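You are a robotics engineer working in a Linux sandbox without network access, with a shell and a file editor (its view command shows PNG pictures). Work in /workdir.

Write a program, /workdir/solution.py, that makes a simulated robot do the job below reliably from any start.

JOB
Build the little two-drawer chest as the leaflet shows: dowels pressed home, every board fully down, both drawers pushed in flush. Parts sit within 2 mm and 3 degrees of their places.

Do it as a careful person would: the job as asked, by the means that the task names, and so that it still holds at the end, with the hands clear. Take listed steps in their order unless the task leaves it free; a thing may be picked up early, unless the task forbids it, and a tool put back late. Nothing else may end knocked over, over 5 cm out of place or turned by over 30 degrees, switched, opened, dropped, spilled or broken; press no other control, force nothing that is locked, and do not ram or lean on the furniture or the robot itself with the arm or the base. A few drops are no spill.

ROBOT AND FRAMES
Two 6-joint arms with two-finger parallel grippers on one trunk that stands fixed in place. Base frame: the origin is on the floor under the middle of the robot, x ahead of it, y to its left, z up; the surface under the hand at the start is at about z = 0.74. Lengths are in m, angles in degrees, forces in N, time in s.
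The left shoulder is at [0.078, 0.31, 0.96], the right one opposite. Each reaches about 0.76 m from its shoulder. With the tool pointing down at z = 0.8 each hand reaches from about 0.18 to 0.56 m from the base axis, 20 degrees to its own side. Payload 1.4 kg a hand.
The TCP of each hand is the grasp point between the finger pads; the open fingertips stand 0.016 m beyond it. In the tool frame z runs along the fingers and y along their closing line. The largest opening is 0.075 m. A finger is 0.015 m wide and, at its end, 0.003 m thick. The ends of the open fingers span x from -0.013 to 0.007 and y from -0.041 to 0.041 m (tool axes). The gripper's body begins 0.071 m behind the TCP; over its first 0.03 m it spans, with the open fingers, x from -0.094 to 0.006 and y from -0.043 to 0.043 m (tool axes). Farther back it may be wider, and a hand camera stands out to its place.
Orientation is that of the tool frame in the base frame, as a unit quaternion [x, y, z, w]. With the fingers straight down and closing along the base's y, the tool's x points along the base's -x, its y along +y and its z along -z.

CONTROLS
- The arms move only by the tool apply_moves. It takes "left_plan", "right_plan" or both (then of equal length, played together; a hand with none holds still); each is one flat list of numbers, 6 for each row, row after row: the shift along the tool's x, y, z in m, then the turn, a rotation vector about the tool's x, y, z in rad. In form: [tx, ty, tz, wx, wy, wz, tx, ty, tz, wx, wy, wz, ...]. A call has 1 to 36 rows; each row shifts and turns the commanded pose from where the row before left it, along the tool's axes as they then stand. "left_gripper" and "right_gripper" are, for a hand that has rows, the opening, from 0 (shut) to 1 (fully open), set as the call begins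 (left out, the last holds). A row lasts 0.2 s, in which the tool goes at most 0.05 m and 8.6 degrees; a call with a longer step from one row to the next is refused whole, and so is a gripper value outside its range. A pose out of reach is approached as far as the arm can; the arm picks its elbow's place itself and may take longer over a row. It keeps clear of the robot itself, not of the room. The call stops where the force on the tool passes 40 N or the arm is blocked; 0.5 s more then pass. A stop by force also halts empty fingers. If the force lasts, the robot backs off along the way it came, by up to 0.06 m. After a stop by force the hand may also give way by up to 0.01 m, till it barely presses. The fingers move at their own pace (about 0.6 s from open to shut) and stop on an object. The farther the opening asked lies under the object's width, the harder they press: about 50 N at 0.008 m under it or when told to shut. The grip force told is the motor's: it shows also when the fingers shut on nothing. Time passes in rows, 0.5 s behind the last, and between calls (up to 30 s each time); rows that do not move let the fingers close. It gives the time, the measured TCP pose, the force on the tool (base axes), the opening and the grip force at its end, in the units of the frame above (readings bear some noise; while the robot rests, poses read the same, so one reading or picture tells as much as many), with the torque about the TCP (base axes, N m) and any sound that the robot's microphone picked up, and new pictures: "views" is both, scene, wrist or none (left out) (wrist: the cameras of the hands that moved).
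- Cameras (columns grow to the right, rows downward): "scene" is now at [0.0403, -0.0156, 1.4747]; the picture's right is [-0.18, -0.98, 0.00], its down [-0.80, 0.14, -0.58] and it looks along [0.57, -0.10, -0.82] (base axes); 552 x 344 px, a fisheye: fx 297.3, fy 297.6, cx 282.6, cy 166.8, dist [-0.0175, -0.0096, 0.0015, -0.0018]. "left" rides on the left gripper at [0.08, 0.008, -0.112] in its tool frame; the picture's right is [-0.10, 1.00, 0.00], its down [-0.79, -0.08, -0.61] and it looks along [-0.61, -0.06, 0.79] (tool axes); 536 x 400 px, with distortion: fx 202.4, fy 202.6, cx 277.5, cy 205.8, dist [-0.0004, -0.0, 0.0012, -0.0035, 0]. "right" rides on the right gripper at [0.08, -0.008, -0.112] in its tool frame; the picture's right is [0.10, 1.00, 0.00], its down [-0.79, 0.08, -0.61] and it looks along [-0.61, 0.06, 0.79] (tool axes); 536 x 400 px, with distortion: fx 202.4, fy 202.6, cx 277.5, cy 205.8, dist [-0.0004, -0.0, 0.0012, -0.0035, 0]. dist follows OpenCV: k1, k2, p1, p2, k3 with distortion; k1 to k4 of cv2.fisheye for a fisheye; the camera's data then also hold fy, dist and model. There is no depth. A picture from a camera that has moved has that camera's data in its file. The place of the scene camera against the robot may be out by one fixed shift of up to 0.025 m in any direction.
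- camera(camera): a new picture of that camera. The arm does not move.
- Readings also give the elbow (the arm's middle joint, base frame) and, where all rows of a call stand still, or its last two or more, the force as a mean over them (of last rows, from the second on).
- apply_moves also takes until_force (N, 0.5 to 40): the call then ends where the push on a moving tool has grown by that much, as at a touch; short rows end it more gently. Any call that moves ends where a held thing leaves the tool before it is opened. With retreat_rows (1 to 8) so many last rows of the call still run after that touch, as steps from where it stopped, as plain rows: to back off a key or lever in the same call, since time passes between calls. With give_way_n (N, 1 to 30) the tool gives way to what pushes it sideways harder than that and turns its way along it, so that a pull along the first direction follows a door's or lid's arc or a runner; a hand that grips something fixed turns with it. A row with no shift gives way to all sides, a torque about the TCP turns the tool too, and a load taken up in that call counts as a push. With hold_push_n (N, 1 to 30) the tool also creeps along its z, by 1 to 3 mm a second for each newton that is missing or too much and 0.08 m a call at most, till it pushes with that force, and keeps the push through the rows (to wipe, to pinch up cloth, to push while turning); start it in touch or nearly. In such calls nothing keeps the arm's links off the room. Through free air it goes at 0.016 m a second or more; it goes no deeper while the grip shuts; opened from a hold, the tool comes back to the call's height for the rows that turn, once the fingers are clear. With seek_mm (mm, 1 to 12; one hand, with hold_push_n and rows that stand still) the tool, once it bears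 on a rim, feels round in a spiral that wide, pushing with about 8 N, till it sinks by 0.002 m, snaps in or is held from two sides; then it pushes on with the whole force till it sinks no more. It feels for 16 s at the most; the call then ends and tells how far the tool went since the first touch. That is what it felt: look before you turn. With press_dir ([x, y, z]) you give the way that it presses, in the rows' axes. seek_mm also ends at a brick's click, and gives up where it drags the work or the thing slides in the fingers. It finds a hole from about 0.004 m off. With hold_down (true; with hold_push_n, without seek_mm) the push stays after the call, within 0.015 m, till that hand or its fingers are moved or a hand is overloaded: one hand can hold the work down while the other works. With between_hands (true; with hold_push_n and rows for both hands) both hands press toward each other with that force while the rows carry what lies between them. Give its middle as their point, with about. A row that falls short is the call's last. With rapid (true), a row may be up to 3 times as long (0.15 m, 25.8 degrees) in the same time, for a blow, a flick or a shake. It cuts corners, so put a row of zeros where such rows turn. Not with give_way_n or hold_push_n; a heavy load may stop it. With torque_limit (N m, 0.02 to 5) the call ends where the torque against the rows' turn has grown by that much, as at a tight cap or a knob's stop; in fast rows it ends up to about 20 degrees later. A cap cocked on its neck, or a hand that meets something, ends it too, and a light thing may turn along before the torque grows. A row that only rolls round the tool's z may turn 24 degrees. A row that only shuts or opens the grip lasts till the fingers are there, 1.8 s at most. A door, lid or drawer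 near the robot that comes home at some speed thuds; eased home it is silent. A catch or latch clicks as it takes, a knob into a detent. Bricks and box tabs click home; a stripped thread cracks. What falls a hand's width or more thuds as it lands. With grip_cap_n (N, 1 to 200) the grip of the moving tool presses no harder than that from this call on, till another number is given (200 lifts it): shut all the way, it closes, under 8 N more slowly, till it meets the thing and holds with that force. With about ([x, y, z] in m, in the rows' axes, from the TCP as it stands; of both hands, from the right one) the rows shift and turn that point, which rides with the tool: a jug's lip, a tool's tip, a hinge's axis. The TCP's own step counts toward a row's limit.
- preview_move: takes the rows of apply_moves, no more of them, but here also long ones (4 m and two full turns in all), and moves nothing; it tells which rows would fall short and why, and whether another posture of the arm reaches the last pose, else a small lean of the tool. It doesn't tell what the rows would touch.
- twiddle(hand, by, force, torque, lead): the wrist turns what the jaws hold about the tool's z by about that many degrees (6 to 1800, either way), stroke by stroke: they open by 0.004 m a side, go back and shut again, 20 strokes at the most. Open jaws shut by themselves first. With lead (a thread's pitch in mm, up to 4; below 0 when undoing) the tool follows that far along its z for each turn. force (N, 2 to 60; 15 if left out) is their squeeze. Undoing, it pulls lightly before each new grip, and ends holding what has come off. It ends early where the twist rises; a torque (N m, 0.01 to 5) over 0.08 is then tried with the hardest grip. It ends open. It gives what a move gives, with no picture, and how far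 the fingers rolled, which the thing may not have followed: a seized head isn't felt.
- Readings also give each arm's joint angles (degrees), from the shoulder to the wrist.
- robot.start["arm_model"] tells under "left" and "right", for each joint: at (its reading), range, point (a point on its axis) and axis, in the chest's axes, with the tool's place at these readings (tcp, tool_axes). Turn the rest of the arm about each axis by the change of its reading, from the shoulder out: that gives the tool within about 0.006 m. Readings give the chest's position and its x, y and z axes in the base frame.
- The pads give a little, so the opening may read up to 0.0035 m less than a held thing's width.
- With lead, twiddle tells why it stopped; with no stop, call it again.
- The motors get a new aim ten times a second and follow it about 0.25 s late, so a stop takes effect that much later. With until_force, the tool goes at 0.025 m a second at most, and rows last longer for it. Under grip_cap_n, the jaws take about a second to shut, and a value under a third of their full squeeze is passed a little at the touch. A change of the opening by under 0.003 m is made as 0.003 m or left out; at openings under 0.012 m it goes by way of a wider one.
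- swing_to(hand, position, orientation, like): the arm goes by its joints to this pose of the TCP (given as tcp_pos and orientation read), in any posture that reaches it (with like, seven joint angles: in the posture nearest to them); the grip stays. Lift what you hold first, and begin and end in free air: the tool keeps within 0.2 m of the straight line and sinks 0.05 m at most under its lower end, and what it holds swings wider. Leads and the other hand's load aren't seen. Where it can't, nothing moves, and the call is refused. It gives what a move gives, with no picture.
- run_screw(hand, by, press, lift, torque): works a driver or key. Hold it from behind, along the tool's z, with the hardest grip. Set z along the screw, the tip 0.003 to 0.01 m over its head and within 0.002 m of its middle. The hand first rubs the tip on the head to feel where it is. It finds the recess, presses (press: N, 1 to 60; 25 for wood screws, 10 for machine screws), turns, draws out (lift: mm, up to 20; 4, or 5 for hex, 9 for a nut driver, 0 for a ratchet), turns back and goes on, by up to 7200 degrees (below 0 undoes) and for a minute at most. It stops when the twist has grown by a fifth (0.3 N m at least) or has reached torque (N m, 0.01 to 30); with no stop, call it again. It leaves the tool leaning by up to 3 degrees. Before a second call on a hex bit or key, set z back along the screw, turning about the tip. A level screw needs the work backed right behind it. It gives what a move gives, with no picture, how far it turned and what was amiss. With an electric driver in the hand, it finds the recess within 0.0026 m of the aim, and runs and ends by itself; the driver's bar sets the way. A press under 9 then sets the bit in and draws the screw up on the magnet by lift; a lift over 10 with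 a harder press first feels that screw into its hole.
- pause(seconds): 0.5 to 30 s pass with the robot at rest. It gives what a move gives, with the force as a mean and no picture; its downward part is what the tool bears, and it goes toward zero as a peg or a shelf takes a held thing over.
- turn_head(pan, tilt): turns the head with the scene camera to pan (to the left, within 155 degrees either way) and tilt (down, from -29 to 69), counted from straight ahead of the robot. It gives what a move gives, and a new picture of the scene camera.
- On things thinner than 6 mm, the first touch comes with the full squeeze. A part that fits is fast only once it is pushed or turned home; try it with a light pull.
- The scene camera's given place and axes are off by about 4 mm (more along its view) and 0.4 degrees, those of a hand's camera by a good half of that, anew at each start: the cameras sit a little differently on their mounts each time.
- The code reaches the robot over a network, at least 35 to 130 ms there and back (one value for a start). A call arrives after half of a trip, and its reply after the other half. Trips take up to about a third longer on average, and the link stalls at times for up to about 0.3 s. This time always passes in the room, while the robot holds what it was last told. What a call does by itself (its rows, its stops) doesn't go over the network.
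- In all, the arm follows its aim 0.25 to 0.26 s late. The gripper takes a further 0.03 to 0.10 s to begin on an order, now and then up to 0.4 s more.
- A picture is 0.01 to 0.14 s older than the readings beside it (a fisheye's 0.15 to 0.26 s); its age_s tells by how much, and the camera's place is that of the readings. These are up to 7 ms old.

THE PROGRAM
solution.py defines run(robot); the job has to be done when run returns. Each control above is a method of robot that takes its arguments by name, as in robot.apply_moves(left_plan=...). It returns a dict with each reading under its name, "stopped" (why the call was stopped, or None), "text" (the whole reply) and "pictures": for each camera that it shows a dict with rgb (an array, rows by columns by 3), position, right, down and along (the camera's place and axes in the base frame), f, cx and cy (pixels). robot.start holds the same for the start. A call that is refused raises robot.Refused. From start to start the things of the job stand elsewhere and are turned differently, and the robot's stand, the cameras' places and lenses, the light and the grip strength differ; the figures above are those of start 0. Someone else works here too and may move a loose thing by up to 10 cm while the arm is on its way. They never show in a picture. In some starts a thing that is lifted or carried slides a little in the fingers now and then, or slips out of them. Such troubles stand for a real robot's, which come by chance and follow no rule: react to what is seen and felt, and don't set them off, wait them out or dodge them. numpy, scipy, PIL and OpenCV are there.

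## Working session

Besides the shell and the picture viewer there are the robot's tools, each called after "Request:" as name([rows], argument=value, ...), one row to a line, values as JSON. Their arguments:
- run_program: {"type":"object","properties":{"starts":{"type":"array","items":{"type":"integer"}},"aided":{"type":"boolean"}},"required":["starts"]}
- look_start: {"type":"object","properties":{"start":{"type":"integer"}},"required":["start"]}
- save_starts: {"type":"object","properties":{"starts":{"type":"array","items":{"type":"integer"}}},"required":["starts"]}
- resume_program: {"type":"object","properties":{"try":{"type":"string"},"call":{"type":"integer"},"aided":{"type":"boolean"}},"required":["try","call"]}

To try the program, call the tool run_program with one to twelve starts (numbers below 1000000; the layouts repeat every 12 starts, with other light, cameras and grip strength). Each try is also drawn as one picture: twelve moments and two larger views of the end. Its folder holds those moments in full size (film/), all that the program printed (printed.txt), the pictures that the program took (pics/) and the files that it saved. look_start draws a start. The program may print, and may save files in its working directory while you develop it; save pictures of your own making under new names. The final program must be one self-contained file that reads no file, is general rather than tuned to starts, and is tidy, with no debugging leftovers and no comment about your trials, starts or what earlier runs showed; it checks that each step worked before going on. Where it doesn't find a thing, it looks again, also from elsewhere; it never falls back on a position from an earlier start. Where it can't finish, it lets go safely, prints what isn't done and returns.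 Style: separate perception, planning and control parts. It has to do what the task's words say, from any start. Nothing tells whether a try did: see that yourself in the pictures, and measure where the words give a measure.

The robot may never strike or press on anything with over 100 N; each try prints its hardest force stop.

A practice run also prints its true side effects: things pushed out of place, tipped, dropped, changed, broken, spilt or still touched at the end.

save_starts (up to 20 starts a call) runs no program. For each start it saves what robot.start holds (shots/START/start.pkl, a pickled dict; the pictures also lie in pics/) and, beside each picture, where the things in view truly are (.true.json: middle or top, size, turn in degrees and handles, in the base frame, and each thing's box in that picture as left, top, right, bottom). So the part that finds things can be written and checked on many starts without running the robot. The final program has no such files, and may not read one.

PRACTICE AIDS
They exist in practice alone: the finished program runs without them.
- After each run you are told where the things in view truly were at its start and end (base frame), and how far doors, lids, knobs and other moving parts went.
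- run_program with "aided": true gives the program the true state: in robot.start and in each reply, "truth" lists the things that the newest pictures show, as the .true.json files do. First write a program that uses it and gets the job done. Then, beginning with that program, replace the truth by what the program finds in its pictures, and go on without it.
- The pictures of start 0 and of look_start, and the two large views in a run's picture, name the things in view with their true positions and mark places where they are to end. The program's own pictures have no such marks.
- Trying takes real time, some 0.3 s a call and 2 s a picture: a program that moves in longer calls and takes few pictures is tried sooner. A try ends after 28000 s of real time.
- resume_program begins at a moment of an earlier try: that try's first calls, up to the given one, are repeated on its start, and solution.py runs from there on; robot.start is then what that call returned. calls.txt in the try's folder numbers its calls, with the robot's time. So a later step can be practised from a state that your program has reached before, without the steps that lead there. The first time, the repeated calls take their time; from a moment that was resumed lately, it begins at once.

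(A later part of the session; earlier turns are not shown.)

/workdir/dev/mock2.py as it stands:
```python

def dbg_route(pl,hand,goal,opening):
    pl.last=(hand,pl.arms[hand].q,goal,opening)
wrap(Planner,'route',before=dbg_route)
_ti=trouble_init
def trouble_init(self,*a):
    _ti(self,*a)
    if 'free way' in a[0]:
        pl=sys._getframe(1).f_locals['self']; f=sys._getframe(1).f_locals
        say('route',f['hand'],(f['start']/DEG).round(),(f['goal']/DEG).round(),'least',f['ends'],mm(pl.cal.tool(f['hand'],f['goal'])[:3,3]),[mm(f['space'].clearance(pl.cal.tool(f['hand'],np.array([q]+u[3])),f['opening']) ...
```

```bash
cd /workdir; cat src/i_control.py src/j_survey.py
```

```text
# ======================================================================================
# Control: moving the soft arms, gripping, pressing and looking
# ======================================================================================

def rows_along(hand, joints):
    tools = [forward(q, hand) for q in joints]
    return np.array([step_between(a, b) for a, b in zip(tools, tools[1:])])


def paced(paths, steps):
    """Joint angles, row by row, along the hands' paths: with given row lengths, starting and ending gently."""
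    moves = np.array([rows_along(hand, path) for hand, path in paths.items()])
    sizes = np.maximum(np.linalg.norm(moves[..., :3], axis=2), np.linalg.norm(moves[..., 3:], axis=2) / 3.2).max(axis=0)
    run = np.r_[0, np.cumsum(sizes / steps + 1e-9)]
    for count in itertools.count(1):
        speeds = np.minimum(1, np.minimum(np.arange(1, count + 1) / 2, np.arange(count, 0, -1) / 3))
        if speeds.sum() >= run[-1]:
            break
    marks = np.r_[0, np.cumsum(speeds), speeds.sum()] * run[-1] / speeds.sum()
    return {hand: np.array([np.interp(marks, run, column) for column in path.T]).T for hand, path in paths.items()}


def parked(hand):
    """Joint angles that keep a hand out of the way and out of the scene camera's view."""
    side = 1 if hand == 'left' else -1
    return backward(pose([0.28, side * 0.53, 0.97], tool_axes(side * 20 * DEG, 15 * DEG)), hand)


class Rig:
    """Works the robot, and keeps the world and the calibration in step with it."""

    def __init__(self, robot, world):
        self.robot, self.world = robot, world
        self.arms = {hand: Arm(hand, robot.start) for hand in HANDS}
        self.cal = Calibration({hand: inverse(forward(arm.q, hand)) @ Picture(robot.start['pictures'][hand]).given
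                                for hand, arm in self.arms.items()})
        self.plan = Planner(world, self.cal, self.arms)
        self.tool = self.plan.tool

    def call(self, name, **arguments):
        try:
            reply = getattr(self.robot, name)(**arguments)
        except self.robot.Refused as refusal:
            raise Trouble(f'{name} was refused: {refusal}')
        for hand, arm in self.arms.items():
            if hand + '_tcp_pos' in reply:
                moved = arm.read(reply)
                if moved > 0.15 * DEG:
                    self.cal.travelled(hand, moved)
        self.carry()
        return reply

    def carry(self):
        for part in self.world.parts():
            if part.hand:
                part.pose = self.tool(part.hand) @ part.grip

    def send(self, joints, opening=None, **options):
        """One call of rows through the joint angles of one or both hands; raises Trouble if they do not all run."""
        for hand, path in joints.items():
            options[hand + '_plan'] = rows_along(hand, path).ravel().tolist()
            if opening is not None:
                options[hand + '_gripper'] = float(np.clip(opening / FULL_OPENING, 0, 1))
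            self.arms[hand].command = path[-1]
        try:
            reply = self.call('apply_moves', **options)
            fault = reply['stopped'] or next((key for key in reply if 'hand out of reach' in key), None)
            if fault:
                raise Trouble(fault)
        except Trouble:
            for hand in joints:
                self.forget_command(hand)
            raise
        return reply

    def hold_still(self, *hands, rows=1, **options):
        return self.send({hand: [self.arms[hand].command] * (rows + 1) for hand in hands}, **options)

    def forget_command(self, hand):
        arm = self.arms[hand]
        arm.command, arm.command_known, arm.sag = arm.q, False, np.zeros(6)

    def follow(self, paths, steps, opening=None):
        joints = paced({hand: np.vstack([self.arms[hand].command, path]) for hand, path in paths.items()}, steps)
        for first in range(0, min(map(len, joints.values())) - 1, 36):
            self.send({hand: path[first:first + 37] for hand, path in joints.items()}, opening)

    def regain_command(self, hand):
        """Puts the command where the arm is, after a call that has left it unknown."""
        arm = self.arms[hand]
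        if not arm.command_known:
            tool, arm.command = forward(arm.q, hand), arm.q
            self.call('swing_to', hand=hand, position=tool[:3, 3].tolist(),
                      orientation=Rotation.from_matrix(tool[:3, :3]).as_quat().tolist())
            arm.command_known = True

    def move(self, hand, goal, opening=None):
        """Takes a hand to some joint angles, along a free way."""
        arm = self.arms[hand]
        if not np.all(np.isfinite(goal)):
            raise Trouble(f'the {hand} hand does not reach')
        self.regain_command(hand)
        path, clear = self.plan.route(hand, goal, max(arm.width, opening or 0))
        steps = np.clip(1.2 * np.minimum(clear[1:], clear[:-1]), 0.008, 0.03 if self.world.load(hand) else 0.04)
        fade = np.clip(np.linspace(4, -4, len(path)), 0, 1)[:, None]
        last = np.clip((path[-1] - path[max(-4, -len(path))]) / STICKING, -1, 1)
        path = path + fade * (arm.command - arm.q) + fade[::-1] * 0.8 * STICKING * last
        arm.sag = np.zeros(6)
        self.follow({hand: path[1:]}, steps, opening)

    def travel(self, hand, tool, opening=None):
        self.move(hand, self.cal.joints(hand, tool), opening)

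    def park(self, *hands):
        for hand in hands:
            if np.abs(self.arms[hand].q - parked(hand)).max() > 5 * DEG:
                self.move(hand, parked(hand))

    def course(self, hand, goal, force=(0, 0, 0), point=TIP_MIDDLE):
        """Commands that move a hand straight to a pose, leading each joint by its friction and by a force to be added."""
        self.regain_command(hand)
        arm = self.arms[hand]
        start, shares = self.tool(hand) @ pose(point), np.linspace(0, 1, 9)
        tools = np.array([blend(start, goal @ pose(point), share) for share in shares]) @ pose(-point)
        path = self.cal.joints(hand, tools, arm.sense)
        way = path[-1] - path[0]
        path += self.cal.joints(hand, goal, np.where(np.abs(way) > 0.15 * DEG, np.sign(way), arm.sense)) - path[-1]
        if not np.all(np.isfinite(path)):
            raise Trouble(f'the {hand} hand does not reach')
        moving = np.abs(way) > np.array([0.03, 0.03, 0.04, 0.06, 0.08, 0.25]) * DEG
        lead = arm.command - arm.q
        taut = (lead - arm.sag) * np.sign(way) > 0.5 * STICKING
        lead = np.where(moving & ~taut, arm.sag + STICKING * np.sign(way), lead)
        extra = jacobian(path[-1], hand, point)[:3].T @ self.cal.board()[:3, :3] @ force / STIFFNESS
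        path = path[1:] + lead + shares[1:, None] * extra
        path[-1] = np.where(moving, path[-1], arm.command + extra)
        return path

    def glide(self, hand, goal, step=0.008, **options):
        self.follow({hand: self.course(hand, goal, **options)}, step)

    def error(self, hand, goal, point=TIP_MIDDLE):
        """How far a point of the hand is from where the goal puts it."""
        return apply(self.tool(hand), point) - apply(goal, point)

    def settle(self, hand, goal, point=TIP_MIDDLE, within=0.0008, tries=4, way=(0, 0, 1), turn=DEG):
        """Corrects a hand until a point of it is where the goal puts it; along a given way it may be further off."""
        for _ in range(tries):
            error = self.error(hand, goal, point)
            askew = np.linalg.norm(step_between(self.tool(hand), goal)[3:])
            if np.linalg.norm(error - 0.6 * (error @ way) * np.asarray(way)) < within and askew < turn:
                break
            self.glide(hand, goal, point=point)

    def relax(self, *hands):
        """Takes back the commands to where the arms are, so that they no longer push."""
        for hand in hands:
            self.regain_command(hand)
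        self.follow({hand: [self.arms[hand].q] for hand in hands}, 0.015)
        for hand in hands:
            self.arms[hand].sag = np.zeros(6)

    def rise(self, hand, height, step=0.01):
        """Lifts a hand straight up, or as nearly so as the arm can."""
        self.glide(hand, self.cal.tool(hand, self.plan.lifted(hand, self.arms[hand].q, height)), step)

    def press(self, hand, force, way=(0, 0, -1), rows=8, **options):
        """Presses along a direction of the board frame, and tells if something snapped home."""
        try:
            reply = self.call('apply_moves', hold_push_n=force, press_dir=(self.tool(hand)[:3, :3].T @ way).tolist(),
                              **{hand + '_plan': [0.0] * 6 * rows}, **options)
        finally:
            self.forget_command(hand)
        return 'snap' in str(reply.get('heard'))

    def set_fingers(self, hand, opening, **options):
        self.hold_still(hand, opening=opening, **options)
        return self.arms[hand].width

    def release(self, hand, opening):
        load = self.world.load(hand)
        if load:
            load.hand = None
        self.set_fingers(hand, opening)

    def look(self, *hands):
        """Takes pictures and refines the calibration and the parts; tells the pictures and the parts seen."""
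        reply = self.hold_still(*hands, views='wrist')
        pictures = [Picture(reply['pictures'][hand], hand) for hand in hands]
        for picture in pictures:
            arm = self.arms[picture.hand]
            picture.pose, picture.cov, _ = self.cal.expect(arm.hand, arm.q, arm.sense)
        blockers = [self.world.room] + [self.plan.hand(hand) for hand in HANDS]
        tools = {hand: self.tool(hand) for hand in HANDS}
        parts = self.world.parts()
        seen = refine(pictures, parts, parts[1:], blockers)
        for picture in pictures:
            picture.blockers, picture.solids = blockers, Solids(parts + blockers[1:])
            tools[picture.hand] = picture.pose @ self.cal.fingers[picture.hand]
            if picture.sound:
                self.cal.learn(picture.hand, self.arms[picture.hand].q, self.arms[picture.hand].sense, picture)
        for part in seen:
            if part.hand:
                part.grip = inverse(tools[part.hand]) @ part.pose
        self.carry()
        return pictures, seen


# ======================================================================================
# The job: finding the board and the loose parts
# ======================================================================================

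BOARD_LEVEL = 0.749
DRAWER_AREA = (-0.185, 0.3, -0.37, 0.37)
DOWEL_AREA = (-0.2, 0.42, -0.42, 0.42)
RESTING = spread(2, 2, 0.3, 0.3, 0.3, 3)
# Tool places (x, y toward the hand's side, z) and attitudes (swing, tilt, roll) for the first pictures.
FIRST_VIEWS = [(-0.03, 0.1, 0.2, 0, 15, 0), (0, 0.06, 0.17, 0, 25, 50), (-0.02, 0.12, 0.16, 0, 20, -50),
               (-0.05, 0.08, 0.15, 30, 25, 0), (-0.03, 0.12, 0.16, -25, 25, 0)]


class Survey:
    """Finds out where the board, the hands and the loose parts are."""

    def __init__(self, rig):
        self.rig, self.world, self.cal, self.plan = rig, rig.world, rig.cal, rig.plan
        self.board_seen = None

    def begin(self):
        self.rig.follow({hand: np.linspace(self.rig.arms[hand].q, parked(hand), 8)[1:] for hand in HANDS}, 0.04)
        self.overview()
        for hand in HANDS:
            self.calibrate(hand)

    def scene(self):
        """A scene picture that is fitted to the board, and the board's pose as this camera has it."""
        for pan, tilt in ((6, 55), (0, 50), (18, 58), (-10, 60)):
            picture = Picture(self.rig.call('turn_head', pan=pan, tilt=tilt)['pictures']['scene'])
            rough = find_board(picture, BOARD_LEVEL)
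            if rough is not None:
                self.world.room = self.world.room or make_room(rough[0, 3])
                picture.pose, picture.cov = inverse(rough) @ picture.given, spread(15, 15, 15, 0.8, 0.8, 0.8)
                known = [part for part in self.world.parts() if part not in self.world.drawers or part.home]
                picture.blockers = [self.world.room]
                refine([picture], known, [], picture.blockers)
                if picture.sound:
                    board = picture.given @ inverse(picture.pose)
                    return picture, pose([*board[:2, 3], BOARD_LEVEL], rot_z(heading(board)))
        raise Trouble('the work board is not in sight')

    def overview(self):
        """Places the board and the loose drawers by the scene camera."""
        picture, board = self.scene()
        if self.board_seen is None:
            self.cal.set_board(board, 15 * MM, 1.2 * DEG)
        self.board_seen = board
        self.world.drawers = [drawer for drawer in self.world.drawers if drawer.home or drawer.hand]
        self.add_drawers(picture)

    def shift_board(self, board, shift, turn):
        self.world.room.pose = inverse(board) @ self.cal.board() @ self.world.room.pose
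        self.cal.set_board(board, shift, turn)
        self.rig.carry()

    def add_drawers(self, picture):
        masks = []
        for _ in range(4):
            picture.solids, picture.free = Solids(self.world.parts() + masks), None
            place = spot_drawer(picture, DRAWER_AREA) if len(self.world.drawers) < 2 else None
            if place is None:
                break
            drawer = make_drawer(place)
            drawer.doubt(spread(5, 5, 2, 1.5, 1.5, 4))
            (self.world.drawers if confirm(picture, drawer, self.world.parts()) else masks).append(drawer)
            drawer.cov = drawer.cov + spread(1.5, 1.5, 0.5, 0.5, 0.5, 1)

    def calibrate(self, hand):
        side = 1 if hand == 'left' else -1
        sound, offsets = 0, []
        for x, y, z, swing, tilt, roll in FIRST_VIEWS:
            place = np.array([x, side * y, z])
            outward = unit((place - apply(inverse(self.cal.board()), SHOULDER[hand])) * [1, 1, 0])
            R = tool_axes(np.arctan2(outward[1], outward[0]) - side * swing * DEG, tilt * DEG, roll * DEG)
            tools = np.array([pose(place - back * outward, R) for back in np.arange(0, 0.25, 0.01)])
            reachable = joint_room(self.cal.joints(hand, tools)) > 3 * DEG
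            if reachable.any():
                self.rig.travel(hand, tools[reachable.argmax()], FULL_OPENING)
                picture = self.rig.look(hand)[0][0]
                sound += picture.sound
                offsets.append(spot_fingers(picture, self.rig.arms[hand].width, self.cal.fingers[hand]))
        self.rig.park(hand)
        offsets = [offset for offset in offsets if offset is not None]
        if sound < 3 or not offsets:
            raise Trouble(f'the {hand} camera does not make out the board and the fingers')
        self.cal.fingers[hand] = self.cal.fingers[hand] @ step_pose(np.median(offsets, axis=0))

    def look_at(self, points, weights, hands=HANDS):
        """Takes the picture that shows most of some weighted points."""
        views = {hand: self.plan.view(hand, points, weights) for hand in hands}
        hand = max(hands, key=lambda hand: views[hand][1])
        if views[hand][0] is None:
            raise Trouble('no hand can look there')
        if self.plan.near(hand, views[hand][0]):
            self.rig.park(other(hand))
        self.rig.travel(hand, views[hand][0])
        return self.rig.look(hand)

    def update_dowels(self, picture, area=DOWEL_AREA):
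        """Strikes out the loose dowels that a picture does not show where it should, and enters the new ones."""
        if not picture.sound:
            return
        for dowel in self.world.loose_dowels():
            looked, found = picture.counts.get(dowel, (0, 0))
            if looked >= 10 and found < 0.45 * looked:
                self.world.dowels.remove(dowel)
        picture.solids, picture.free = Solids(self.world.parts() + picture.blockers[1:]), None
        for place in spot_dowels([picture], self.plan.things(), area):
            dowel = make_dowel(place)
            dowel.doubt(spread(2, 2, 1, 3, 3, 8) if abs(place[2, 2]) < 0.5 else spread(1, 1, 3, 3, 3, 1))
            if confirm(picture, dowel, self.world.parts()) and stands_out(picture, dowel):
                if Solids(self.world.parts()).distance(apply(dowel.pose, [[0, 0, z] for z in (-0.006, 0, 0.006)])).max() > 0.002:
                    self.world.dowels.append(dowel)

    def find_dowels(self, wanted, near=None, views=12):
        """Looks round, first near the holder or a given point, until so many loose dowels are known."""
        points, open_ = resting_places(self.plan.things(), 0.008, DOWEL_AREA)
        points = points[open_]
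        middle = np.c_[np.clip(points[:, 0], -0.12, 0.3), np.full(len(points), HOLDER_Y * MM)] if near is None else near[:2]
        weights = np.exp(-np.linalg.norm(points[:, :2] - middle, axis=1) / 0.05) * np.where(points[:, 2] > 0.03, 0.1, 1)
        pictures = []
        while len(self.world.loose_dowels()) < wanted and len(pictures) < views:
            some = self.plan.random.choice(len(points), 700, p=weights / weights.sum())
            pictures += self.look_at(points[some], np.ones(len(some)))[0]
            weights *= 1.02 - np.minimum(1, 1.5 * sight(pictures[-1], points)[1])
            self.update_dowels(pictures[-1])
```

```bash
cd /workdir; cat src/k_board.py src/m_carcass.py src/z_job.py; cat dev/hooks.py dev/y3.py dev/mk.sh dev/ed.py dev/dbg.py
```

```text
# ======================================================================================
# The job: handling parts, and bringing the work within reach
# ======================================================================================

UP = np.array([0, 0, 1.0])
# What each hand takes hold of to slide the work board.
HANDLES = {'right': wall_grips((-105, HOLDER_Y, 11.3), (105, HOLDER_Y, 11.3), 8, 30, tilts=(0, 10, 20, 30)),
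           'left': wall_grips((-75, BACK_Y, 16), (-74, BACK_Y, 16), 7, 16, tilts=(12, 16, 20))}
IN_HAND = spread(1.2, 0.3, 1.2, 0.5, 2, 0.4)


class Bench:
    """Takes hold of parts and moves them about."""

    def __init__(self, survey):
        self.survey, self.rig, self.world, self.cal, self.plan = survey, survey.rig, survey.world, survey.cal, survey.plan

    def go(self, hand, tool, opening=None):
        """Takes a hand to a pose, with the other one out of its way."""
        if self.plan.near(hand, tool):
            self.rig.park(other(hand))
        self.rig.travel(hand, tool, opening)

    def line_up(self, hand, aim, gap, point=TIP_MIDDLE, way=UP, within=0.0008, turn=DEG):
        """Brings a hand, under its camera's eye, to a gap short of the pose that the aim gives by the latest picture."""
        for _ in range(3):
            self.rig.settle(hand, shifted(aim(), gap * way), point, within, way=way, turn=turn)
            self.rig.look(hand)
            error = self.rig.error(hand, shifted(aim(), gap * way), point)
            if np.linalg.norm(error - 0.6 * (error @ way) * way) < 1.6 * within:
                break

    def grip(self, hand, *widths):
        """Shuts the fingers, and checks that they have stopped on something of one of these widths."""
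        width = self.rig.set_fingers(hand, 0)
        if not any(max(wanted - 0.004, 0.001) < width < wanted + 0.0025 for wanted in widths):
            raise Trouble(f'the {hand} fingers have missed their hold')
        return width

    def check_hold(self, part, doubt=IN_HAND):
        """Measures how a part sits in the fingers."""
        part.doubt(doubt, self.rig.tool(part.hand))
        seen = self.rig.look(part.hand)[1]
        if self.rig.arms[part.hand].width < 0.001:
            raise Trouble(f'the {part.name} has slipped from the fingers')
        return part in seen

    def take(self, part, choice):
        """Grips a wall of a part from above and lifts the part."""
        hand = choice.hand
        self.go(hand, raised(part.pose @ choice.tool, 0.05), choice.opening)
        if part not in self.rig.look(hand)[1]:
            raise Trouble(f'the {part.name} is not where it was')
        self.line_up(hand, lambda: part.pose @ choice.tool, 0.028, within=0.0012)
        self.rig.glide(hand, part.pose @ choice.tool)
        self.rig.settle(hand, part.pose @ choice.tool, within=0.0015, tries=2)
        self.rig.look(hand)
        self.grip(hand, choice.width)
        off = step_between(choice.tool, inverse(part.pose) @ self.rig.tool(hand))
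        part.hand, part.grip = hand, inverse(choice.tool @ step_pose(off * [1, 0, 1, 0, 1, 0]))
        self.rig.rise(hand, 0.03)
        self.check_hold(part)

    def hover(self, part, place, gap, point=(0, 0, 0), way=UP, within=0.0008, turn=0.5 * DEG):
        """Brings a held part to a gap short of a place, and lines up a point of it."""
        self.line_up(part.hand, lambda: place @ inverse(part.grip), gap, apply(part.grip, point), way, within, turn)

    def bring(self, part, place):
        self.go(part.hand, place @ inverse(part.grip))
        self.check_hold(part)

    def let_go(self, part, doubt, rise=0.04):
        """Opens the fingers, takes the hand up from a part and looks at it."""
        hand = part.hand
        self.rig.relax(hand)
        self.rig.release(hand, self.rig.arms[hand].width + 0.012)
        part.doubt(doubt)
        self.rig.rise(hand, rise)
        return part in self.rig.look(hand)[1]

    def set_down(self, part, place):
        hand = part.hand
        self.bring(part, raised(place, 0.025))
        self.hover(part, place, 0.006, within=0.002, turn=DEG)
        self.rig.glide(hand, raised(place, -0.0015) @ inverse(part.grip), 0.003)
        self.rig.release(hand, self.rig.arms[hand].width + 0.012)
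        part.pose = pose([*part.pose[:2, 3], place[2, 3]], rot_z(heading(part.pose)))
        part.doubt(spread(1.5, 1.5, 0.3, 0.3, 0.3, 1.5))
        self.rig.rise(hand, 0.04)
        self.rig.look(hand)

    def fetch(self, part, last_grips, goals, grips=None, stages=()):
        """Takes up a part so that it can go through its goals, and sets it down for a new grip where that is needed."""
        for _ in range(4):
            choice, stage = self.plan.transfer(part, last_grips, goals, grips or last_grips, stages)
            if not choice:
                break
            self.take(part, choice)
            if stage is None:
                return
            self.set_down(part, stage)
        raise Trouble(f'no hand can bring the {part.name} to its place')

    def push_down(self, point, force):
        """Presses on a point with the shut fingers."""
        choice = self.plan.either(touches(point + 0.008 * UP, -UP), [np.eye(4)])
        if not choice:
            raise Trouble('no hand can press there')
        self.go(choice.hand, raised(choice.tool, 0.015), 0.0)
        self.line_up(choice.hand, lambda: choice.tool, -0.003, within=0.0015)
        snapped = self.rig.press(choice.hand, force, rows=20)
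        self.rig.relax(choice.hand)
        self.rig.rise(choice.hand, 0.035)
        return snapped, choice.hand

    def take_handle(self, hand, moved):
        grips = copy.copy(HANDLES[hand])
        grips.merits = grips.merits / 3 + self.plan.ease(hand, moved @ grips.tools)
        for _ in range(3):
            choice = self.plan.choose(hand, grips, [np.eye(4)])
            if not choice:
                raise Trouble(f'the {hand} hand finds no hold on the work board')
            self.go(hand, raised(choice.tool, 0.05 if hand == 'right' else 0.075), choice.opening)
            self.survey.update_dowels(self.rig.look(hand)[0][0])
            if Space(self.plan.things()).leeway(choice.tool, choice.opening) > 0.002:
                break
        self.rig.settle(hand, raised(choice.tool, 0.05 if hand == 'right' else 0.075), within=0.002)
        self.line_up(hand, lambda: choice.tool, 0.014, within=0.0012)
        self.rig.glide(hand, choice.tool)
        self.grip(hand, choice.width)
        return choice.opening

    def slide_board(self, goal):
        """Slides the work board with both hands to a pose in the base frame."""
        start = self.cal.board()
        moved = inverse(start) @ goal
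        openings = {hand: self.take_handle(hand, moved) for hand in HANDS}
        first = {hand: self.rig.tool(hand) for hand in HANDS}
        way = unit(moved[:3, 3])
        try:
            for stride in range(10):
                gaps = {hand: apply(moved, first[hand][:3, 3]) - self.rig.tool(hand)[:3, 3] for hand in HANDS}
                left_over = max(gap @ way for gap in gaps.values())
                if left_over < 0.005:
                    break
                rest = max(left_over - 0.05, 0)
                self.rig.follow({hand: self.rig.course(hand, shifted(moved @ first[hand], -rest * way), force=way * 4 * (stride == 0))
                                 for hand in HANDS}, 0.006)
        finally:
            self.rig.relax(*HANDS)
            before, after = (np.array([tools[hand][:3, 3] * [1, 1, 0] for hand in HANDS])
                             for tools in (first, {hand: self.rig.tool(hand) for hand in HANDS}))
            R = rot_z(np.diff([np.arctan2(*(ends[0] - ends[1])[1::-1]) for ends in (before, after)])[0])
            self.survey.shift_board(start @ pose(after.mean(axis=0) - R @ before.mean(axis=0), R), 4 * MM, 0.7 * DEG)
            self.world.dowels = [dowel for dowel in self.world.dowels if dowel.home]
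            for hand in HANDS:
                self.rig.release(hand, openings[hand])
            for hand in HANDS:
                self.rig.rise(hand, 0.09, 0.012)
            for hand in HANDS:
                self.rig.look(hand)


# ======================================================================================
# The job: partition, sides, back and top
# ======================================================================================

UPRIGHT_GRIPS = wall_grips((-31, 0, 75), (19, 0, 75), 20, 15)
SEATED = spread(0.5, 0.5, 2, 0.6, 1.2, 0.4)


class Carcass:
    """Puts up the boards of the chest."""

    def __init__(self, bench):
        self.bench, self.survey, self.rig, self.world, self.plan = bench, bench.survey, bench.rig, bench.world, bench.plan

    def stand(self, upright):
        """Stands the partition or a side on its two dowels."""
        goal = pose(np.array([PLINTH_X, UPRIGHTS[upright.name][2], PLINTH_TOP]) * MM)
        if not upright.hand and not upright.mounted:
            stages = [self.world.top.pose @ pose((-0.01, y, 0.015), rot_z(turn * DEG))
                      for y in (-0.06, -0.03, 0, 0.03, 0.06) for turn in range(-135, 136, 15)]
            self.bench.fetch(upright, UPRIGHT_GRIPS, [goal], stages=stages)
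        if upright.hand:
            self.mount(upright, goal, 0.019)
        self.seat(upright, goal, [(-0.056, 0, 0.075), (0.044, 0, 0.075)])

    def mount(self, part, goal, pegs):
        """Lowers a held board onto pegs that stand out so far, and presses it down."""
        hand = part.hand
        self.bench.bring(part, raised(goal, pegs + 0.02))
        self.bench.hover(part, goal, pegs + 0.003, turn=0.4 * DEG)
        self.rig.press(hand, 25, seek_mm=5)
        if part.pose[2, 3] > goal[2, 3] + pegs - 0.005:
            self.rig.relax(hand)
            self.rig.rise(hand, 0.012)
            raise Trouble(f'the {part.name} has not found its pegs')
        self.rig.relax(hand)
        self.rig.release(hand, self.rig.arms[hand].width + 0.012)
        part.mounted, part.pose = True, raised(goal, np.clip(part.pose[2, 3] - goal[2, 3], 0, pegs))
        part.doubt(SEATED)
        self.rig.rise(hand, 0.04)
        self.rig.look(hand)

    def seat(self, part, goal, points):
        """Measures a mounted board, and presses on those of some points that are still high."""
        for _ in range(2 * len(points)):
            heights = (apply(part.pose, points) - apply(goal, points))[:, 2]
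            if heights.max() < 0.0008:
                part.home, part.pose = True, goal
                return
            hand = self.bench.push_down(apply(part.pose, points[heights.argmax()]), 28)[1]
            part.doubt(SEATED)
            self.rig.look(hand)
        raise Trouble(f'the {part.name} does not go fully down')


# ======================================================================================
# The job as a whole
# ======================================================================================

WORK_DISTANCE, LONGEST_PULL = 0.37, 0.17


class Job:
    def __init__(self, robot):
        self.world = World()
        self.rig = Rig(robot, self.world)
        self.survey = Survey(self.rig)
        self.bench = Bench(self.survey)
        self.dowelling, self.carcass = Dowelling(self.bench), Carcass(self.bench)
        self.origin = None

    def persist(self, step, done, setbacks=6, rounds=12):
        """Repeats a step until it is done, and sets things straight after each trouble."""
        for _ in range(rounds):
            if done():
                return
            try:
                step()
            except Trouble:
                setbacks -= 1
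                if setbacks < 0:
                    raise
                self.recover()
        if not done():
            raise Trouble('the step makes no headway')

    def recover(self):
        """Frees the hands, and finds out what has become of their loads."""
        for hand in HANDS:
            arm, load = self.rig.arms[hand], self.world.load(hand)
            self.rig.relax(hand)
            if load and arm.width < 0.001:
                load.hand = None
                if load in self.world.dowels:
                    self.world.dowels.remove(load)
            if not self.world.load(hand):
                self.rig.set_fingers(hand, min(arm.width + 0.01, FULL_OPENING))
            if self.rig.plan.space(hand).clearance(self.rig.tool(hand), arm.width) < 0.015:
                self.rig.rise(hand, 0.035)

    def draw_board_near(self):
        self.origin = self.rig.cal.board()
        self.bench.slide_board(shifted(self.origin, [-min(self.origin[0, 3] - WORK_DISTANCE, LONGEST_PULL), 0, 0]))

    def set_dowels(self):
        self.persist(self.dowelling.advance, lambda: not self.dowelling.empty, 14, 90)

    def stand_uprights(self):
        for upright in self.world.uprights:
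            self.persist(lambda: self.carcass.stand(upright), lambda: upright.home)
def show(d): return mm(d.pose[:3,3])
def pose_txt(T): return mm(T[:3,3]),(rotvec(T[:3,:3])/DEG).round(1).tolist()
def hooks():
    for n in ('lay_out','hand_over','insert','drive'):
        wrap(Dowelling,n,before=lambda s,*a,n=n:say('==',n,*[(d.hand,mm(d.grip[:3,3]),d.grip[:3,2].round(2).tolist(),mm(s.overlap(d))) for d in a[:1]],*a[1:]))
    for n in ('pick','nudge'):
        wrap(Dowelling,n,before=lambda s,d,c,*a,n=n:say('==',n,show(d),true_of(d)[0],c.hand,round(c.score,1),*a,'known',len(s.world.loose_dowels()),'empty',len(s.empty)))
    wrap(Survey,'find_dowels',lambda s,r,*a,**k:say('dowels',[(show(d),true_of(d)[0]) for d in s.world.loose_dowels()]))
    wrap(Rig,'set_fingers',lambda s,r,h,o,**k:say('fingers',h[0],mm(o),mm(r),'tip',mm(apply(s.tool(h),TIP_MIDDLE))))
    wrap(Rig,'press',lambda s,r,h,*a,**k:say('press',h[0],a,r,s.arms[h].force,mm(apply(s.tool(h),TIP_MIDDLE)),[pose_txt(d.pose) for d in s.world.parts() if d.hand]))
    wrap(Bench,'take',before=lambda s,p,c:say('== take',p.name,pose_txt(p.pose),true_of(p),c.hand,round(c.score,1),mm(c.tool[:3,3]),c.tool[:3,2].round(2)))
    wrap(Bench,'set_down',before=lambda s,p,T:say('== set_down',p.name,pose_txt(T)))
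    wrap(Bench,'hover',lambda s,r,p,*a,**k:say('hover',p.name,pose_txt(p.pose),true_of(p)))
    wrap(Bench,'push_down',before=lambda s,p,f:say('== push_down',mm(p),f))
    wrap(Carcass,'seat',before=lambda s,p,*a:say('== seat',p.name,pose_txt(p.pose),true_of(p)))
    wrap(Job,'recover',before=lambda s:say('== recover'))
def stages(robot,names,ck=None):
    instrument(robot); hooks(); name=''
    try:
        job=load(ck) if ck else Job(P)
        if not ck: job.survey.begin()
        for name in names:
            (getattr(job,name) if isinstance(name,str) else lambda:name(job))(); name=getattr(name,'__name__',name); keep(job,name); print(name,P.n,round(P.t),end='; ')
    except Exception: say(traceback.format_exc()); print('FAILED',name,traceback.format_exc()[-200:])
    finally: finish()
def run(robot): stages(robot,['draw_board_near','set_dowels','stand_uprights'])
#!/bin/bash
# usage: mk.sh files... : dev build of solution.py
cd /workdir; cat src/[a-z]_*.py dev/dbg.py dev/probe.py dev/hooks.py "$@" > solution.py; python3 -m py_compile solution.py
def sub(f,a,b):
    f='/workdir/'+f; s=open(f).read(); assert a in s,(f,a); open(f,'w').write(s.replace(a,b,1))
def cut(f,a,b,new):
    f='/workdir/'+f; s=open(f).read(); i=s.index(a); j=s.index(b,i) if b else len(s); open(f,'w').write(s[:i]+new+s[j:])
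import glob as _g
for _f in _g.glob('/workdir/src/[a-z]_*.py'): globals()[_f.split('/')[-1][0].upper()]='src/'+_f.split('/')[-1]
import pickle,sys,os,glob,time
np.set_printoptions(precision=4, suppress=True, linewidth=200)
def overlay(pic,sc=2,crop=None,txt=''):
    im=cv2.resize(np.clip(pic.rgb,0,255).astype(np.uint8)[...,::-1],None,fx=sc,fy=sc,interpolation=cv2.INTER_CUBIC)
    o=getattr(pic,'outline',None)
    if o is not None:
        for px,t in zip(o.pixels,o.trust):
            a,b=((px+0.5)*sc-0.5)*16; cv2.line(im,tuple(a.astype(int)),tuple(b.astype(int)),(0,255,0) if t>0.4 else (0,0,255),1,cv2.LINE_AA,4)
    if pic.hand: im=im[::-1,::-1].copy()
    if crop: x,y,w,h=[int(c*sc) for c in crop]; im=im[y:y+h,x:x+w].copy()
    cv2.putText(im,txt,(5,15),0,0.5,(0,255,255),1)
    return im
def montage(ims,cols,out='/tmp/a.png'):
    H=max(i.shape[0] for i in ims);W=max(i.shape[1] for i in ims)
    ims=[cv2.copyMakeBorder(i,0,H-i.shape[0],0,W-i.shape[1],0) for i in ims]
    while len(ims)%cols: ims.append(np.zeros_like(ims[0]))
    cv2.imwrite(out,np.vstack([np.hstack(ims[r:r+cols]) for r in range(0,len(ims),cols)]))
def truth_board(L):
    tb=[t for e in L for t in e[2].get('truth',[]) if 'plinth' in t['name']][0]
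    return pose([tb['centre'][0],tb['centre'][1],0.749],rot_z((tb['yaw']+90)*DEG))@pose([-0.085,0,0])
def load_log(run):
    L=pickle.load(open(f'runs/{run}/log.pkl','rb'))
    for c in ('left','right','scene'):
        files=sorted(glob.glob(f'runs/{run}/pics/*_{c}.png'),key=lambda f:int(os.path.basename(f).split('_')[0])); ps=[e[2]['pictures'][c] for e in L if c in e[2].get('pictures',{})]
        for p,f in zip(ps,files if len(files)==len(ps) else files[len(files)-len(ps):]): p['file']=f
    return L
def with_rgb(run,i,r):
    r=dict(r); r['pictures']={c:dict(p,rgb=cv2.imread(p['file'])[...,::-1]) for c,p in r.get('pictures',{}).items()}; return r
class Replay:
    def __init__(s,run): s.run=run; s.L=load_log(run); s.i=0; s.start=with_rgb(run,0,s.L[0][2])
    def __getattr__(s,name):
        def f(**k):
            s.i+=1; assert s.L[s.i][0]==name,(s.i,name,s.L[s.i][0]); return with_rgb(s.run,s.i,s.L[s.i][2])
        return f
```

```bash
cd /workdir; cat src/l_dowels.py; cat dev/mock.py
```

```text
# ======================================================================================
# The job: the dowels
# ======================================================================================

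DEEP, SHALLOW = 0.0155, 0.0105
DOWEL_SINKS = 0.011
DOWEL_IN_HAND = spread(1.5, 0.3, 1.5, 1.5, 5, 1.5)


def hole_mouth(hole):
    return np.array([*hole, PLINTH_TOP]) * MM


class Dowelling:
    """Picks up the dowels, stands them up by passing them from hand to hand, and presses them into the plinth."""

    def __init__(self, bench):
        self.bench, self.survey, self.rig, self.world, self.plan = bench, bench.survey, bench.rig, bench.world, bench.plan
        self.empty = list(HOLES)
        self.misses = []

    def ease_at(self, hand, hole):
        """How easily a hand presses a dowel into a hole, and how far it leans for that."""
        options = [(standing_grips(hole_mouth(hole) + [0, 0, 0.01], DEEP, [lean]), lean) for lean in (12, 18, 24)]
        return max((self.plan.ease(hand, grips.tools).max() - (lean - 12) / 5, lean * DEG) for grips, lean in options)

    def holes_of(self, hand):
        """The empty holes that a hand serves about as well as the other one; those it serves far better come first."""
        lead = {hole: max(self.ease_at(hand, hole)[0], -20) - max(self.ease_at(other(hand), hole)[0], -20) for hole in self.empty}
        return sorted((hole for hole in self.empty if lead[hole] > -1), key=lambda hole: -lead[hole])

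    def advance(self):
        """Does the next thing toward one more dowel in the plinth."""
        dowel = next((dowel for dowel in self.world.dowels if dowel.hand), None)
        if dowel is None:
            return self.take_next()
        holes, overlap = self.holes_of(dowel.hand), self.overlap(dowel)
        if holes and dowel.grip[2, 2] > 0.8 and 0.0115 < overlap < 0.019:
            self.insert(dowel, holes[0])
        elif abs(dowel.grip[1, 2]) > 0.5 or overlap > 0.016 or not self.hand_over(dowel):
            self.lay_out(dowel)

    @staticmethod
    def overlap(dowel):
        """How much of a held dowel's length is not clear of the fingers, counted from its held end."""
        along = np.arange(-0.015, 0.0151, 0.0005)
        points = apply(dowel.grip, along[:, None] * UP) * [1, 0, 1]
        between = Solids([make_hand('', 0, np.eye(4))]).distance(points) < 0.0002
        return along[between].max(initial=-0.015) + 0.015

    def way_to_take(self, hand, dowel, squeeze):
        if stands(dowel):
            grips = standing_grips(dowel.pose[:3, 3], *((DEEP, (12, 20, 28)) if self.holes_of(hand) else (SHALLOW, (36, 28))))
        elif squeeze:
            return self.plan.squeeze(hand, dowel)
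        else:
            grips = free_end_grips(dowel.pose)
        return self.plan.choose(hand, grips, [np.eye(4)], [dowel])

    def choose_dowel(self):
        """The worth of the loose dowel that is best taken next, the dowel, the way to take it, and whether that is a mere squeeze."""
        serves = {hand: bool(self.holes_of(hand)) for hand in HANDS}
        best = (-np.inf, None, Choice(), False)
        for squeeze in (False, True):
            for dowel, hand in itertools.product(self.world.loose_dowels(), HANDS):
                if squeeze and (best[0] > -3.5 or stands(dowel)):
                    continue
                choice = self.way_to_take(hand, dowel, squeeze)
                direct = serves[hand] if stands(dowel) else serves[other(hand)]
                worth = choice.score - 2.5 * squeeze - 1.5 * (not direct and not squeeze) + 2 * stands(dowel) - 2 * self.missed(dowel)
                best = max(best, (worth, dowel, choice, squeeze), key=lambda option: option[0])
        return best

    def missed(self, dowel):
        return sum(np.linalg.norm(dowel.pose[:3, 3] - miss) < 0.012 for miss in self.misses)

    def take_next(self):
        """Takes the handiest loose dowel; if none is handy, looks for more or nudges one."""
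        if not self.world.loose_dowels():
            self.survey.find_dowels(len(self.empty))
        worth, dowel, choice, squeeze = self.choose_dowel()
        if worth < -6 and len(self.world.loose_dowels()) < len(self.empty):
            self.survey.find_dowels(len(self.empty), views=5)
            worth, dowel, choice, squeeze = self.choose_dowel()
        if worth < -6:
            pushes = [(self.plan.nudge(hand, loose), loose) for loose in self.world.loose_dowels() for hand in HANDS if not stands(loose)]
            push, loose = max(pushes, key=lambda pair: pair[0].score - 2 * self.missed(pair[1]), default=(Choice(), None))
            if push and push.score - 2 * self.missed(loose) > worth - 1:
                return self.nudge(loose, push)
        if not choice:
            self.world.dowels = [dowel for dowel in self.world.dowels if dowel.home]
            raise Trouble('no loose dowel can be taken')
        return self.pick(dowel, choice, squeeze)

    def approach(self, dowel, choice, replan):
        """Brings a hand over a dowel and looks; tells the choice as it stands then, or None if the dowel is gone."""
        planned = dowel.pose
        self.misses.append(planned[:3, 3])
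        self.bench.go(choice.hand, raised(choice.tool, 0.04), choice.opening)
        dowel.cov = dowel.cov + spread(1.5, 1.5, 1.5, 3, 3, 0) * (not stands(dowel))
        pictures, seen = self.rig.look(choice.hand)
        known = len(self.world.dowels)
        self.survey.update_dowels(pictures[0], np.repeat(planned[:2, 3], 2) + [-0.07, 0.07, -0.07, 0.07])
        if dowel not in seen:
            self.world.dowels = [loose for loose in self.world.dowels if loose is not dowel]
            return None
        if len(self.world.dowels) > known or np.linalg.norm(step_between(planned, dowel.pose)[:5] * [1, 1, 1, 0.015, 0.015]) > 0.002:
            choice = replan()
            if choice.score < -9:
                return None
            self.bench.go(choice.hand, raised(choice.tool, 0.04), choice.opening)
        return choice

    def nudge(self, dowel, push):
        push = self.approach(dowel, push, lambda: self.plan.nudge(push.hand, dowel))
        if push:
            stroke = unit(push.tool[:3, 0] * [1, 1, 0]) * (NUDGE + 0.006)
            self.bench.line_up(push.hand, lambda: push.tool, 0.012, within=0.0012)
            self.rig.glide(push.hand, push.tool, 0.005)
            self.rig.glide(push.hand, shifted(push.tool, stroke), 0.004)
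            self.world.dowels.remove(dowel)
            self.rig.rise(push.hand, 0.035)
            self.survey.find_dowels(len(self.world.loose_dowels()) + 1, dowel.pose[:3, 3] + stroke, 4)

    def pick(self, dowel, choice, squeeze):
        hand = choice.hand
        choice = self.approach(dowel, choice, lambda: self.way_to_take(hand, dowel, squeeze))
        if not choice:
            return
        planned = dowel.pose

        def aim():
            return shifted(choice.tool, (dowel.pose - planned)[:3, 3] * [1, 1, stands(dowel)])

        self.bench.line_up(hand, aim, 0.019 if stands(dowel) else 0.011)
        self.rig.glide(hand, raised(aim(), 0 if stands(dowel) else -0.0015), 0.005)
        self.clamp(hand, dowel)
        hole = next((hole for hole in self.empty if np.linalg.norm(hole_mouth(hole)[:2] - planned[:2, 3]) < 0.004), None)
        if hole and stands(dowel):
            self.drive(dowel, hole)
        else:
            self.rig.rise(hand, 0.04)
            self.check_hold(dowel)

    def clamp(self, hand, dowel):
        width, tool = self.bench.grip(hand, 0.008, 0.03), self.rig.tool(hand)
        grip = inverse(tool) @ dowel.pose
        if abs(grip[1, 2]) > 0.5:
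            grip[:3, 2] = np.cross([0, 1, 0], tool[2, :3])
        dowel.hand, dowel.grip = hand, clamped(grip, width > 0.02)
        self.rig.carry()

    def check_hold(self, dowel):
        return self.bench.check_hold(dowel, DOWEL_IN_HAND)

    def lay_out(self, dowel):
        """Lays a held dowel on the loose top, where there is room to take it by one end."""
        hand = dowel.hand
        picker = other(hand) if not self.holes_of(other(hand)) else hand
        axis = dowel.pose[:3, 2]
        level = rot_about(np.cross(axis, unit(axis * [1, 1, 0]))) @ dowel.pose[:3, :3]
        places = [self.world.top.pose @ pose((x, y, 0.019), rot_z(turn) @ level) for x in (-0.02, 0.01)
                  for y in np.arange(-0.09, 0.1, 0.03) for turn in np.arange(0, 360, 15) * DEG]
        tools = np.array(places) @ inverse(dowel.grip)
        picks = np.array([free_end_grips(place).tools for place in places])
        sideways = np.array([abs(place[:3, 2] @ self.world.top.pose[:3, 1]) for place in places])
        scores = self.plan.ease(hand, tools) + self.plan.ease(picker, picks).max(axis=1) - 2 * sideways
        tools[:, 2, 3] += np.maximum(places[0][2, 3] - 0.004 - apply(tools, TIP_CORNERS)[..., 2].min(axis=1), 0)
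        space, opening = Space(self.plan.things()), self.rig.arms[hand].width + 0.01
        scores += safety(space.leeway(raised(tools, 0.005), opening) - 0.003)
        scores += [safety(space.leeway(options, 0.018)).max() if score > scores.max() - 6 else -np.inf
                   for options, score in zip(picks, scores)]
        i = scores.argmax()
        if scores[i] < -14:
            raise Trouble('there is no room to lay the dowel down')
        self.bench.go(hand, raised(tools[i], 0.03))
        self.rig.look(hand)
        self.rig.settle(hand, raised(tools[i], 0.008), within=0.002)
        self.rig.glide(hand, raised(tools[i], -0.001), 0.004)
        self.rig.release(hand, opening)
        dowel.pose = pose([*dowel.pose[:2, 3], places[i][2, 3]], places[i][:3, :3])
        dowel.doubt(spread(3, 3, 0.4, 1, 1, 8))
        self.rig.rise(hand, 0.035)
        self.rig.look(hand)

    def hand_over(self, dowel):
        giver, taker = dowel.hand, other(dowel.hand)
        holes = self.holes_of(taker)
        leans, overlap = ([self.ease_at(taker, holes[0])[1]], DEEP) if holes else ([50 * DEG, 75 * DEG], SHALLOW)
        meeting = self.plan.meeting(dowel, leans, overlap)
        if meeting is None:
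            return False
        giving, taking, lean = meeting
        self.bench.go(giver, giving)
        self.check_hold(dowel)
        self.rig.travel(taker, shifted(taking, 0.05 * dowel.pose[:3, 2]), 0.02)
        wanted = axial_grip(lean, min(overlap, 0.028 - self.overlap(dowel)))

        def aim():
            options = spun(dowel.pose @ FLIP, 360) @ inverse(wanted)
            return options[np.argmax(np.sum(options[:, :3, :3] * taking[:3, :3], axis=(1, 2)))]

        for gap in (0.032, overlap + 0.004, overlap + 0.004):
            self.rig.look(*HANDS)
            self.rig.settle(taker, shifted(aim(), gap * dowel.pose[:3, 2]), way=dowel.pose[:3, 2])
        self.rig.glide(taker, aim(), 0.005)
        self.rig.settle(taker, aim(), within=0.0012, tries=2, way=np.zeros(3))
        self.rig.look(*HANDS)
        self.clamp(taker, dowel)
        dowel.doubt(DOWEL_IN_HAND / 2, self.rig.tool(taker))
        self.rig.set_fingers(giver, 0.02)
        self.rig.glide(giver, self.rig.tool(giver) @ pose((0, 0, -0.04)))
        self.rig.look(*HANDS)
        self.rig.park(giver)
        self.check_hold(dowel)
        return True

    def insert(self, dowel, hole):
        hand, mouth = dowel.hand, hole_mouth(hole)
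        grips = Grips(0.01, [(tool, 0) for tool in spun(pose(mouth + DOWEL_END) @ FLIP, 48) @ inverse(dowel.grip)])
        grips.merits = -np.abs(self.plan.cal.joints(hand, grips.tools)[:, 4]) * 6
        choice = self.plan.choose(hand, grips, [np.eye(4)])
        if not choice:
            raise Trouble(f'the {hand} hand does not reach the hole')
        self.bench.go(hand, raised(choice.tool, 0.025))
        self.check_hold(dowel)
        foot = apply(dowel.grip, DOWEL_END)
        self.bench.line_up(hand, lambda: plumb(choice.tool, dowel.grip, mouth), 0.004, foot)
        snapped = self.rig.press(hand, 22, seek_mm=6)
        if not snapped and apply(dowel.pose, DOWEL_END)[2] > mouth[2] - 0.005:
            self.rig.rise(hand, 0.012)
            raise Trouble('the dowel has not found its hole')
        self.drive(dowel, hole, snapped)

    def drive(self, dowel, hole, snapped=False):
        """Presses a dowel that is in its hole home, lets go, and measures how far it stands out."""
        hand, home = dowel.hand, pose(hole_mouth(hole) + DOWEL_END - DOWEL_SINKS * UP)
        snapped = snapped or self.rig.press(hand, 28, rows=15)
        self.rig.relax(hand)
        self.rig.release(hand, 0.02)
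        dowel.pose = raised(home, 0 if snapped else 0.002)
        dowel.doubt(spread(0.3, 0.3, 0.5 if snapped else 3, 0.5, 0.5, 0.5))
        self.rig.rise(hand, 0.035)
        seen = dowel in self.rig.look(hand)[1]
        if not seen and not snapped:
            self.world.dowels.remove(dowel)
            self.survey.find_dowels(len(self.world.loose_dowels()) + 1, home[:3, 3], 3)
        elif dowel.pose[2, 3] < home[2, 3] + (0.002 if snapped else 0.001):
            self.empty.remove(hole)
            dowel.home, dowel.pose = True, home
# usage: python3 dev/mock.py layouts... : runs solution.py (dev build) against a kinematic stand-in
import sys,os,pickle
exec(compile(open('/workdir/solution.py').read(),'/workdir/solution.py','exec'))
LAY=pickle.load(open('/tmp/lay.pkl','rb'))
class Mock:
    class Refused(Exception): pass
    def __init__(s,st):
        s.B,s.T,A,s.seats=LAY[st]; s.q={h:A[h]['q'] for h in HANDS}; s.w={h:0.075 for h in HANDS}; s.t=0; s.shut=0.006; s.sink=0.012
        s.start=s.reply(); s.start['pictures']={h:s.pic(h) for h in HANDS}
    def pic(s,h):
        T=forward(s.q[h],h)@s.seats[h]
        return dict(rgb=np.zeros((400,536,3),np.uint8),f=202,cx=277,cy=205,position=T[:3,3],right=T[:3,0],down=T[:3,1],along=T[:3,2])
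    def reply(s):
        r={'t':s.t,'stopped':None,'truth':[]}
        for h in HANDS:
            pl,_,T=chain(s.q[h],h); q=s.q[h]/DEG; sd=-1 if h=='left' else 1
            r.update({h+'_tcp_pos':T[:3,3],h+'_orientation':Rotation.from_matrix(T[:3,:3]).as_quat(),h+'_elbow':pl[2],h+'_width':s.w[h],h+'_wrist_force':[0,0,0],
              h+'_joint angles':[sd*q[0],q[1],0,q[2],q[3],sd*q[4]+90,sd*q[5]]})
        return r
    def apply_moves(s,**k):
        out={}
        for h in HANDS:
            if h+'_plan' in k:
                rows=np.reshape(k[h+'_plan'],(-1,6)); T=forward(s.q[h],h)
                assert 1<=len(rows)<=36 and np.all(np.isfinite(rows)),rows
                if np.linalg.norm(rows[:,:3],axis=1).max()>0.05 or np.linalg.norm(rows[:,3:],axis=1).max()>8.6*DEG: raise s.Refused('long row')
                if 'hold_push_n' in k: rows=np.vstack([rows,np.r_[np.array(k['press_dir'])*s.sink,0,0,0]]); out['heard']='snap'
                for row in rows:
                    T=T@step_pose(row); q=backward(T,h)
                    if joint_room(q)<-4.5*DEG: out[h+' hand out of reach']=str(q/DEG); break
                    s.q[h]=q
                if h+'_gripper' in k: s.w[h]=k[h+'_gripper']*0.075 or s.shut
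        s.t+=0.2*len(rows)+0.6; return {**s.reply(),**out}
    def swing_to(s,**k): s.t+=0.8; return s.reply()
    def pause(s,seconds): s.t+=seconds; return s.reply()
def m_begin(sv):
    r=P.robot; w=sv.world; sv.cal.set_board(r.B,0,0); w.room=make_room(r.B[0,3])
    sv.rig.follow({h:np.linspace(sv.rig.arms[h].q,parked(h),8)[1:] for h in HANDS},0.04)
    for t in r.T:
        if 'drawer' in t['name']: w.drawers.append(make_drawer(inverse(r.B)@pose([*t['centre'][:2],0.749],rot_z((t['yaw']+90)*DEG))@pose([-0.0495,0,0])))
def m_find(sv,*a,**k):
    r=P.robot
    for t in r.T:
        if 'dowel' in t['name'] and not t.get('given'):
            t['given']=1; T=pose(t['centre'],rot_z((t['yaw']+90)*DEG)@rot_y(np.pi/2*(t['tilt']>45))); table=t['foot_top_z'][0]<0.747
            T[2,3]=0.744 if table else 0.753 if t['tilt']>45 else T[2,3]
            sv.world.dowels.append(make_dowel(inverse(sv.cal.board() if table else r.B)@T))
def m_look(rig,*hands):
    rig.hold_still(*hands); return [None],rig.world.parts()
def m_grip(b,hand,*widths): 
    P.robot.shut=widths[0]-0.001
    if len(widths)==2:
        T=b.rig.tool(hand); d=min(b.world.dowels,key=lambda d:np.linalg.norm(d.pose[:3,3]-T[:3,3]))
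        if abs(d.pose[:3,2]@T[:3,1])>0.9: P.robot.shut=0.028
def m_nudged(dw,r,d,push):
    d.pose=shifted(d.pose,NUDGE*unit(push.tool[:3,0]*[1,1,0]))
    if d not in dw.world.dowels: dw.world.dowels.append(d)
wrap(Dowelling,'nudge',m_nudged); wrap(Carcass,'mount',before=lambda s,p,g,pegs:setattr(P.robot,'sink',pegs+0.003))
wrap(Carcass,'seat',before=lambda s,p,g,*a:setattr(p,'pose',g))
after_look=lambda *a:None
Survey.begin=m_begin; Survey.find_dowels=m_find; Survey.update_dowels=lambda *a:None; Rig.look=m_look; wrap(Bench,'grip',before=m_grip)
if os.path.exists('/workdir/dev/mock2.py'): exec(open('/workdir/dev/mock2.py').read())
keep=lambda *a:None; true_board=lambda:P.robot.B
for st in map(int,sys.argv[1:]):
    sys.stdout.flush()
    if os.fork()==0:
        os.makedirs(f'/tmp/mock{st}',exist_ok=True); os.chdir(f'/tmp/mock{st}'); os.system('rm -f log.txt'); print('layout',st,end=': ')
        run(Mock(st)); sys.stdout.flush(); os._exit(0)
    os.wait()
```

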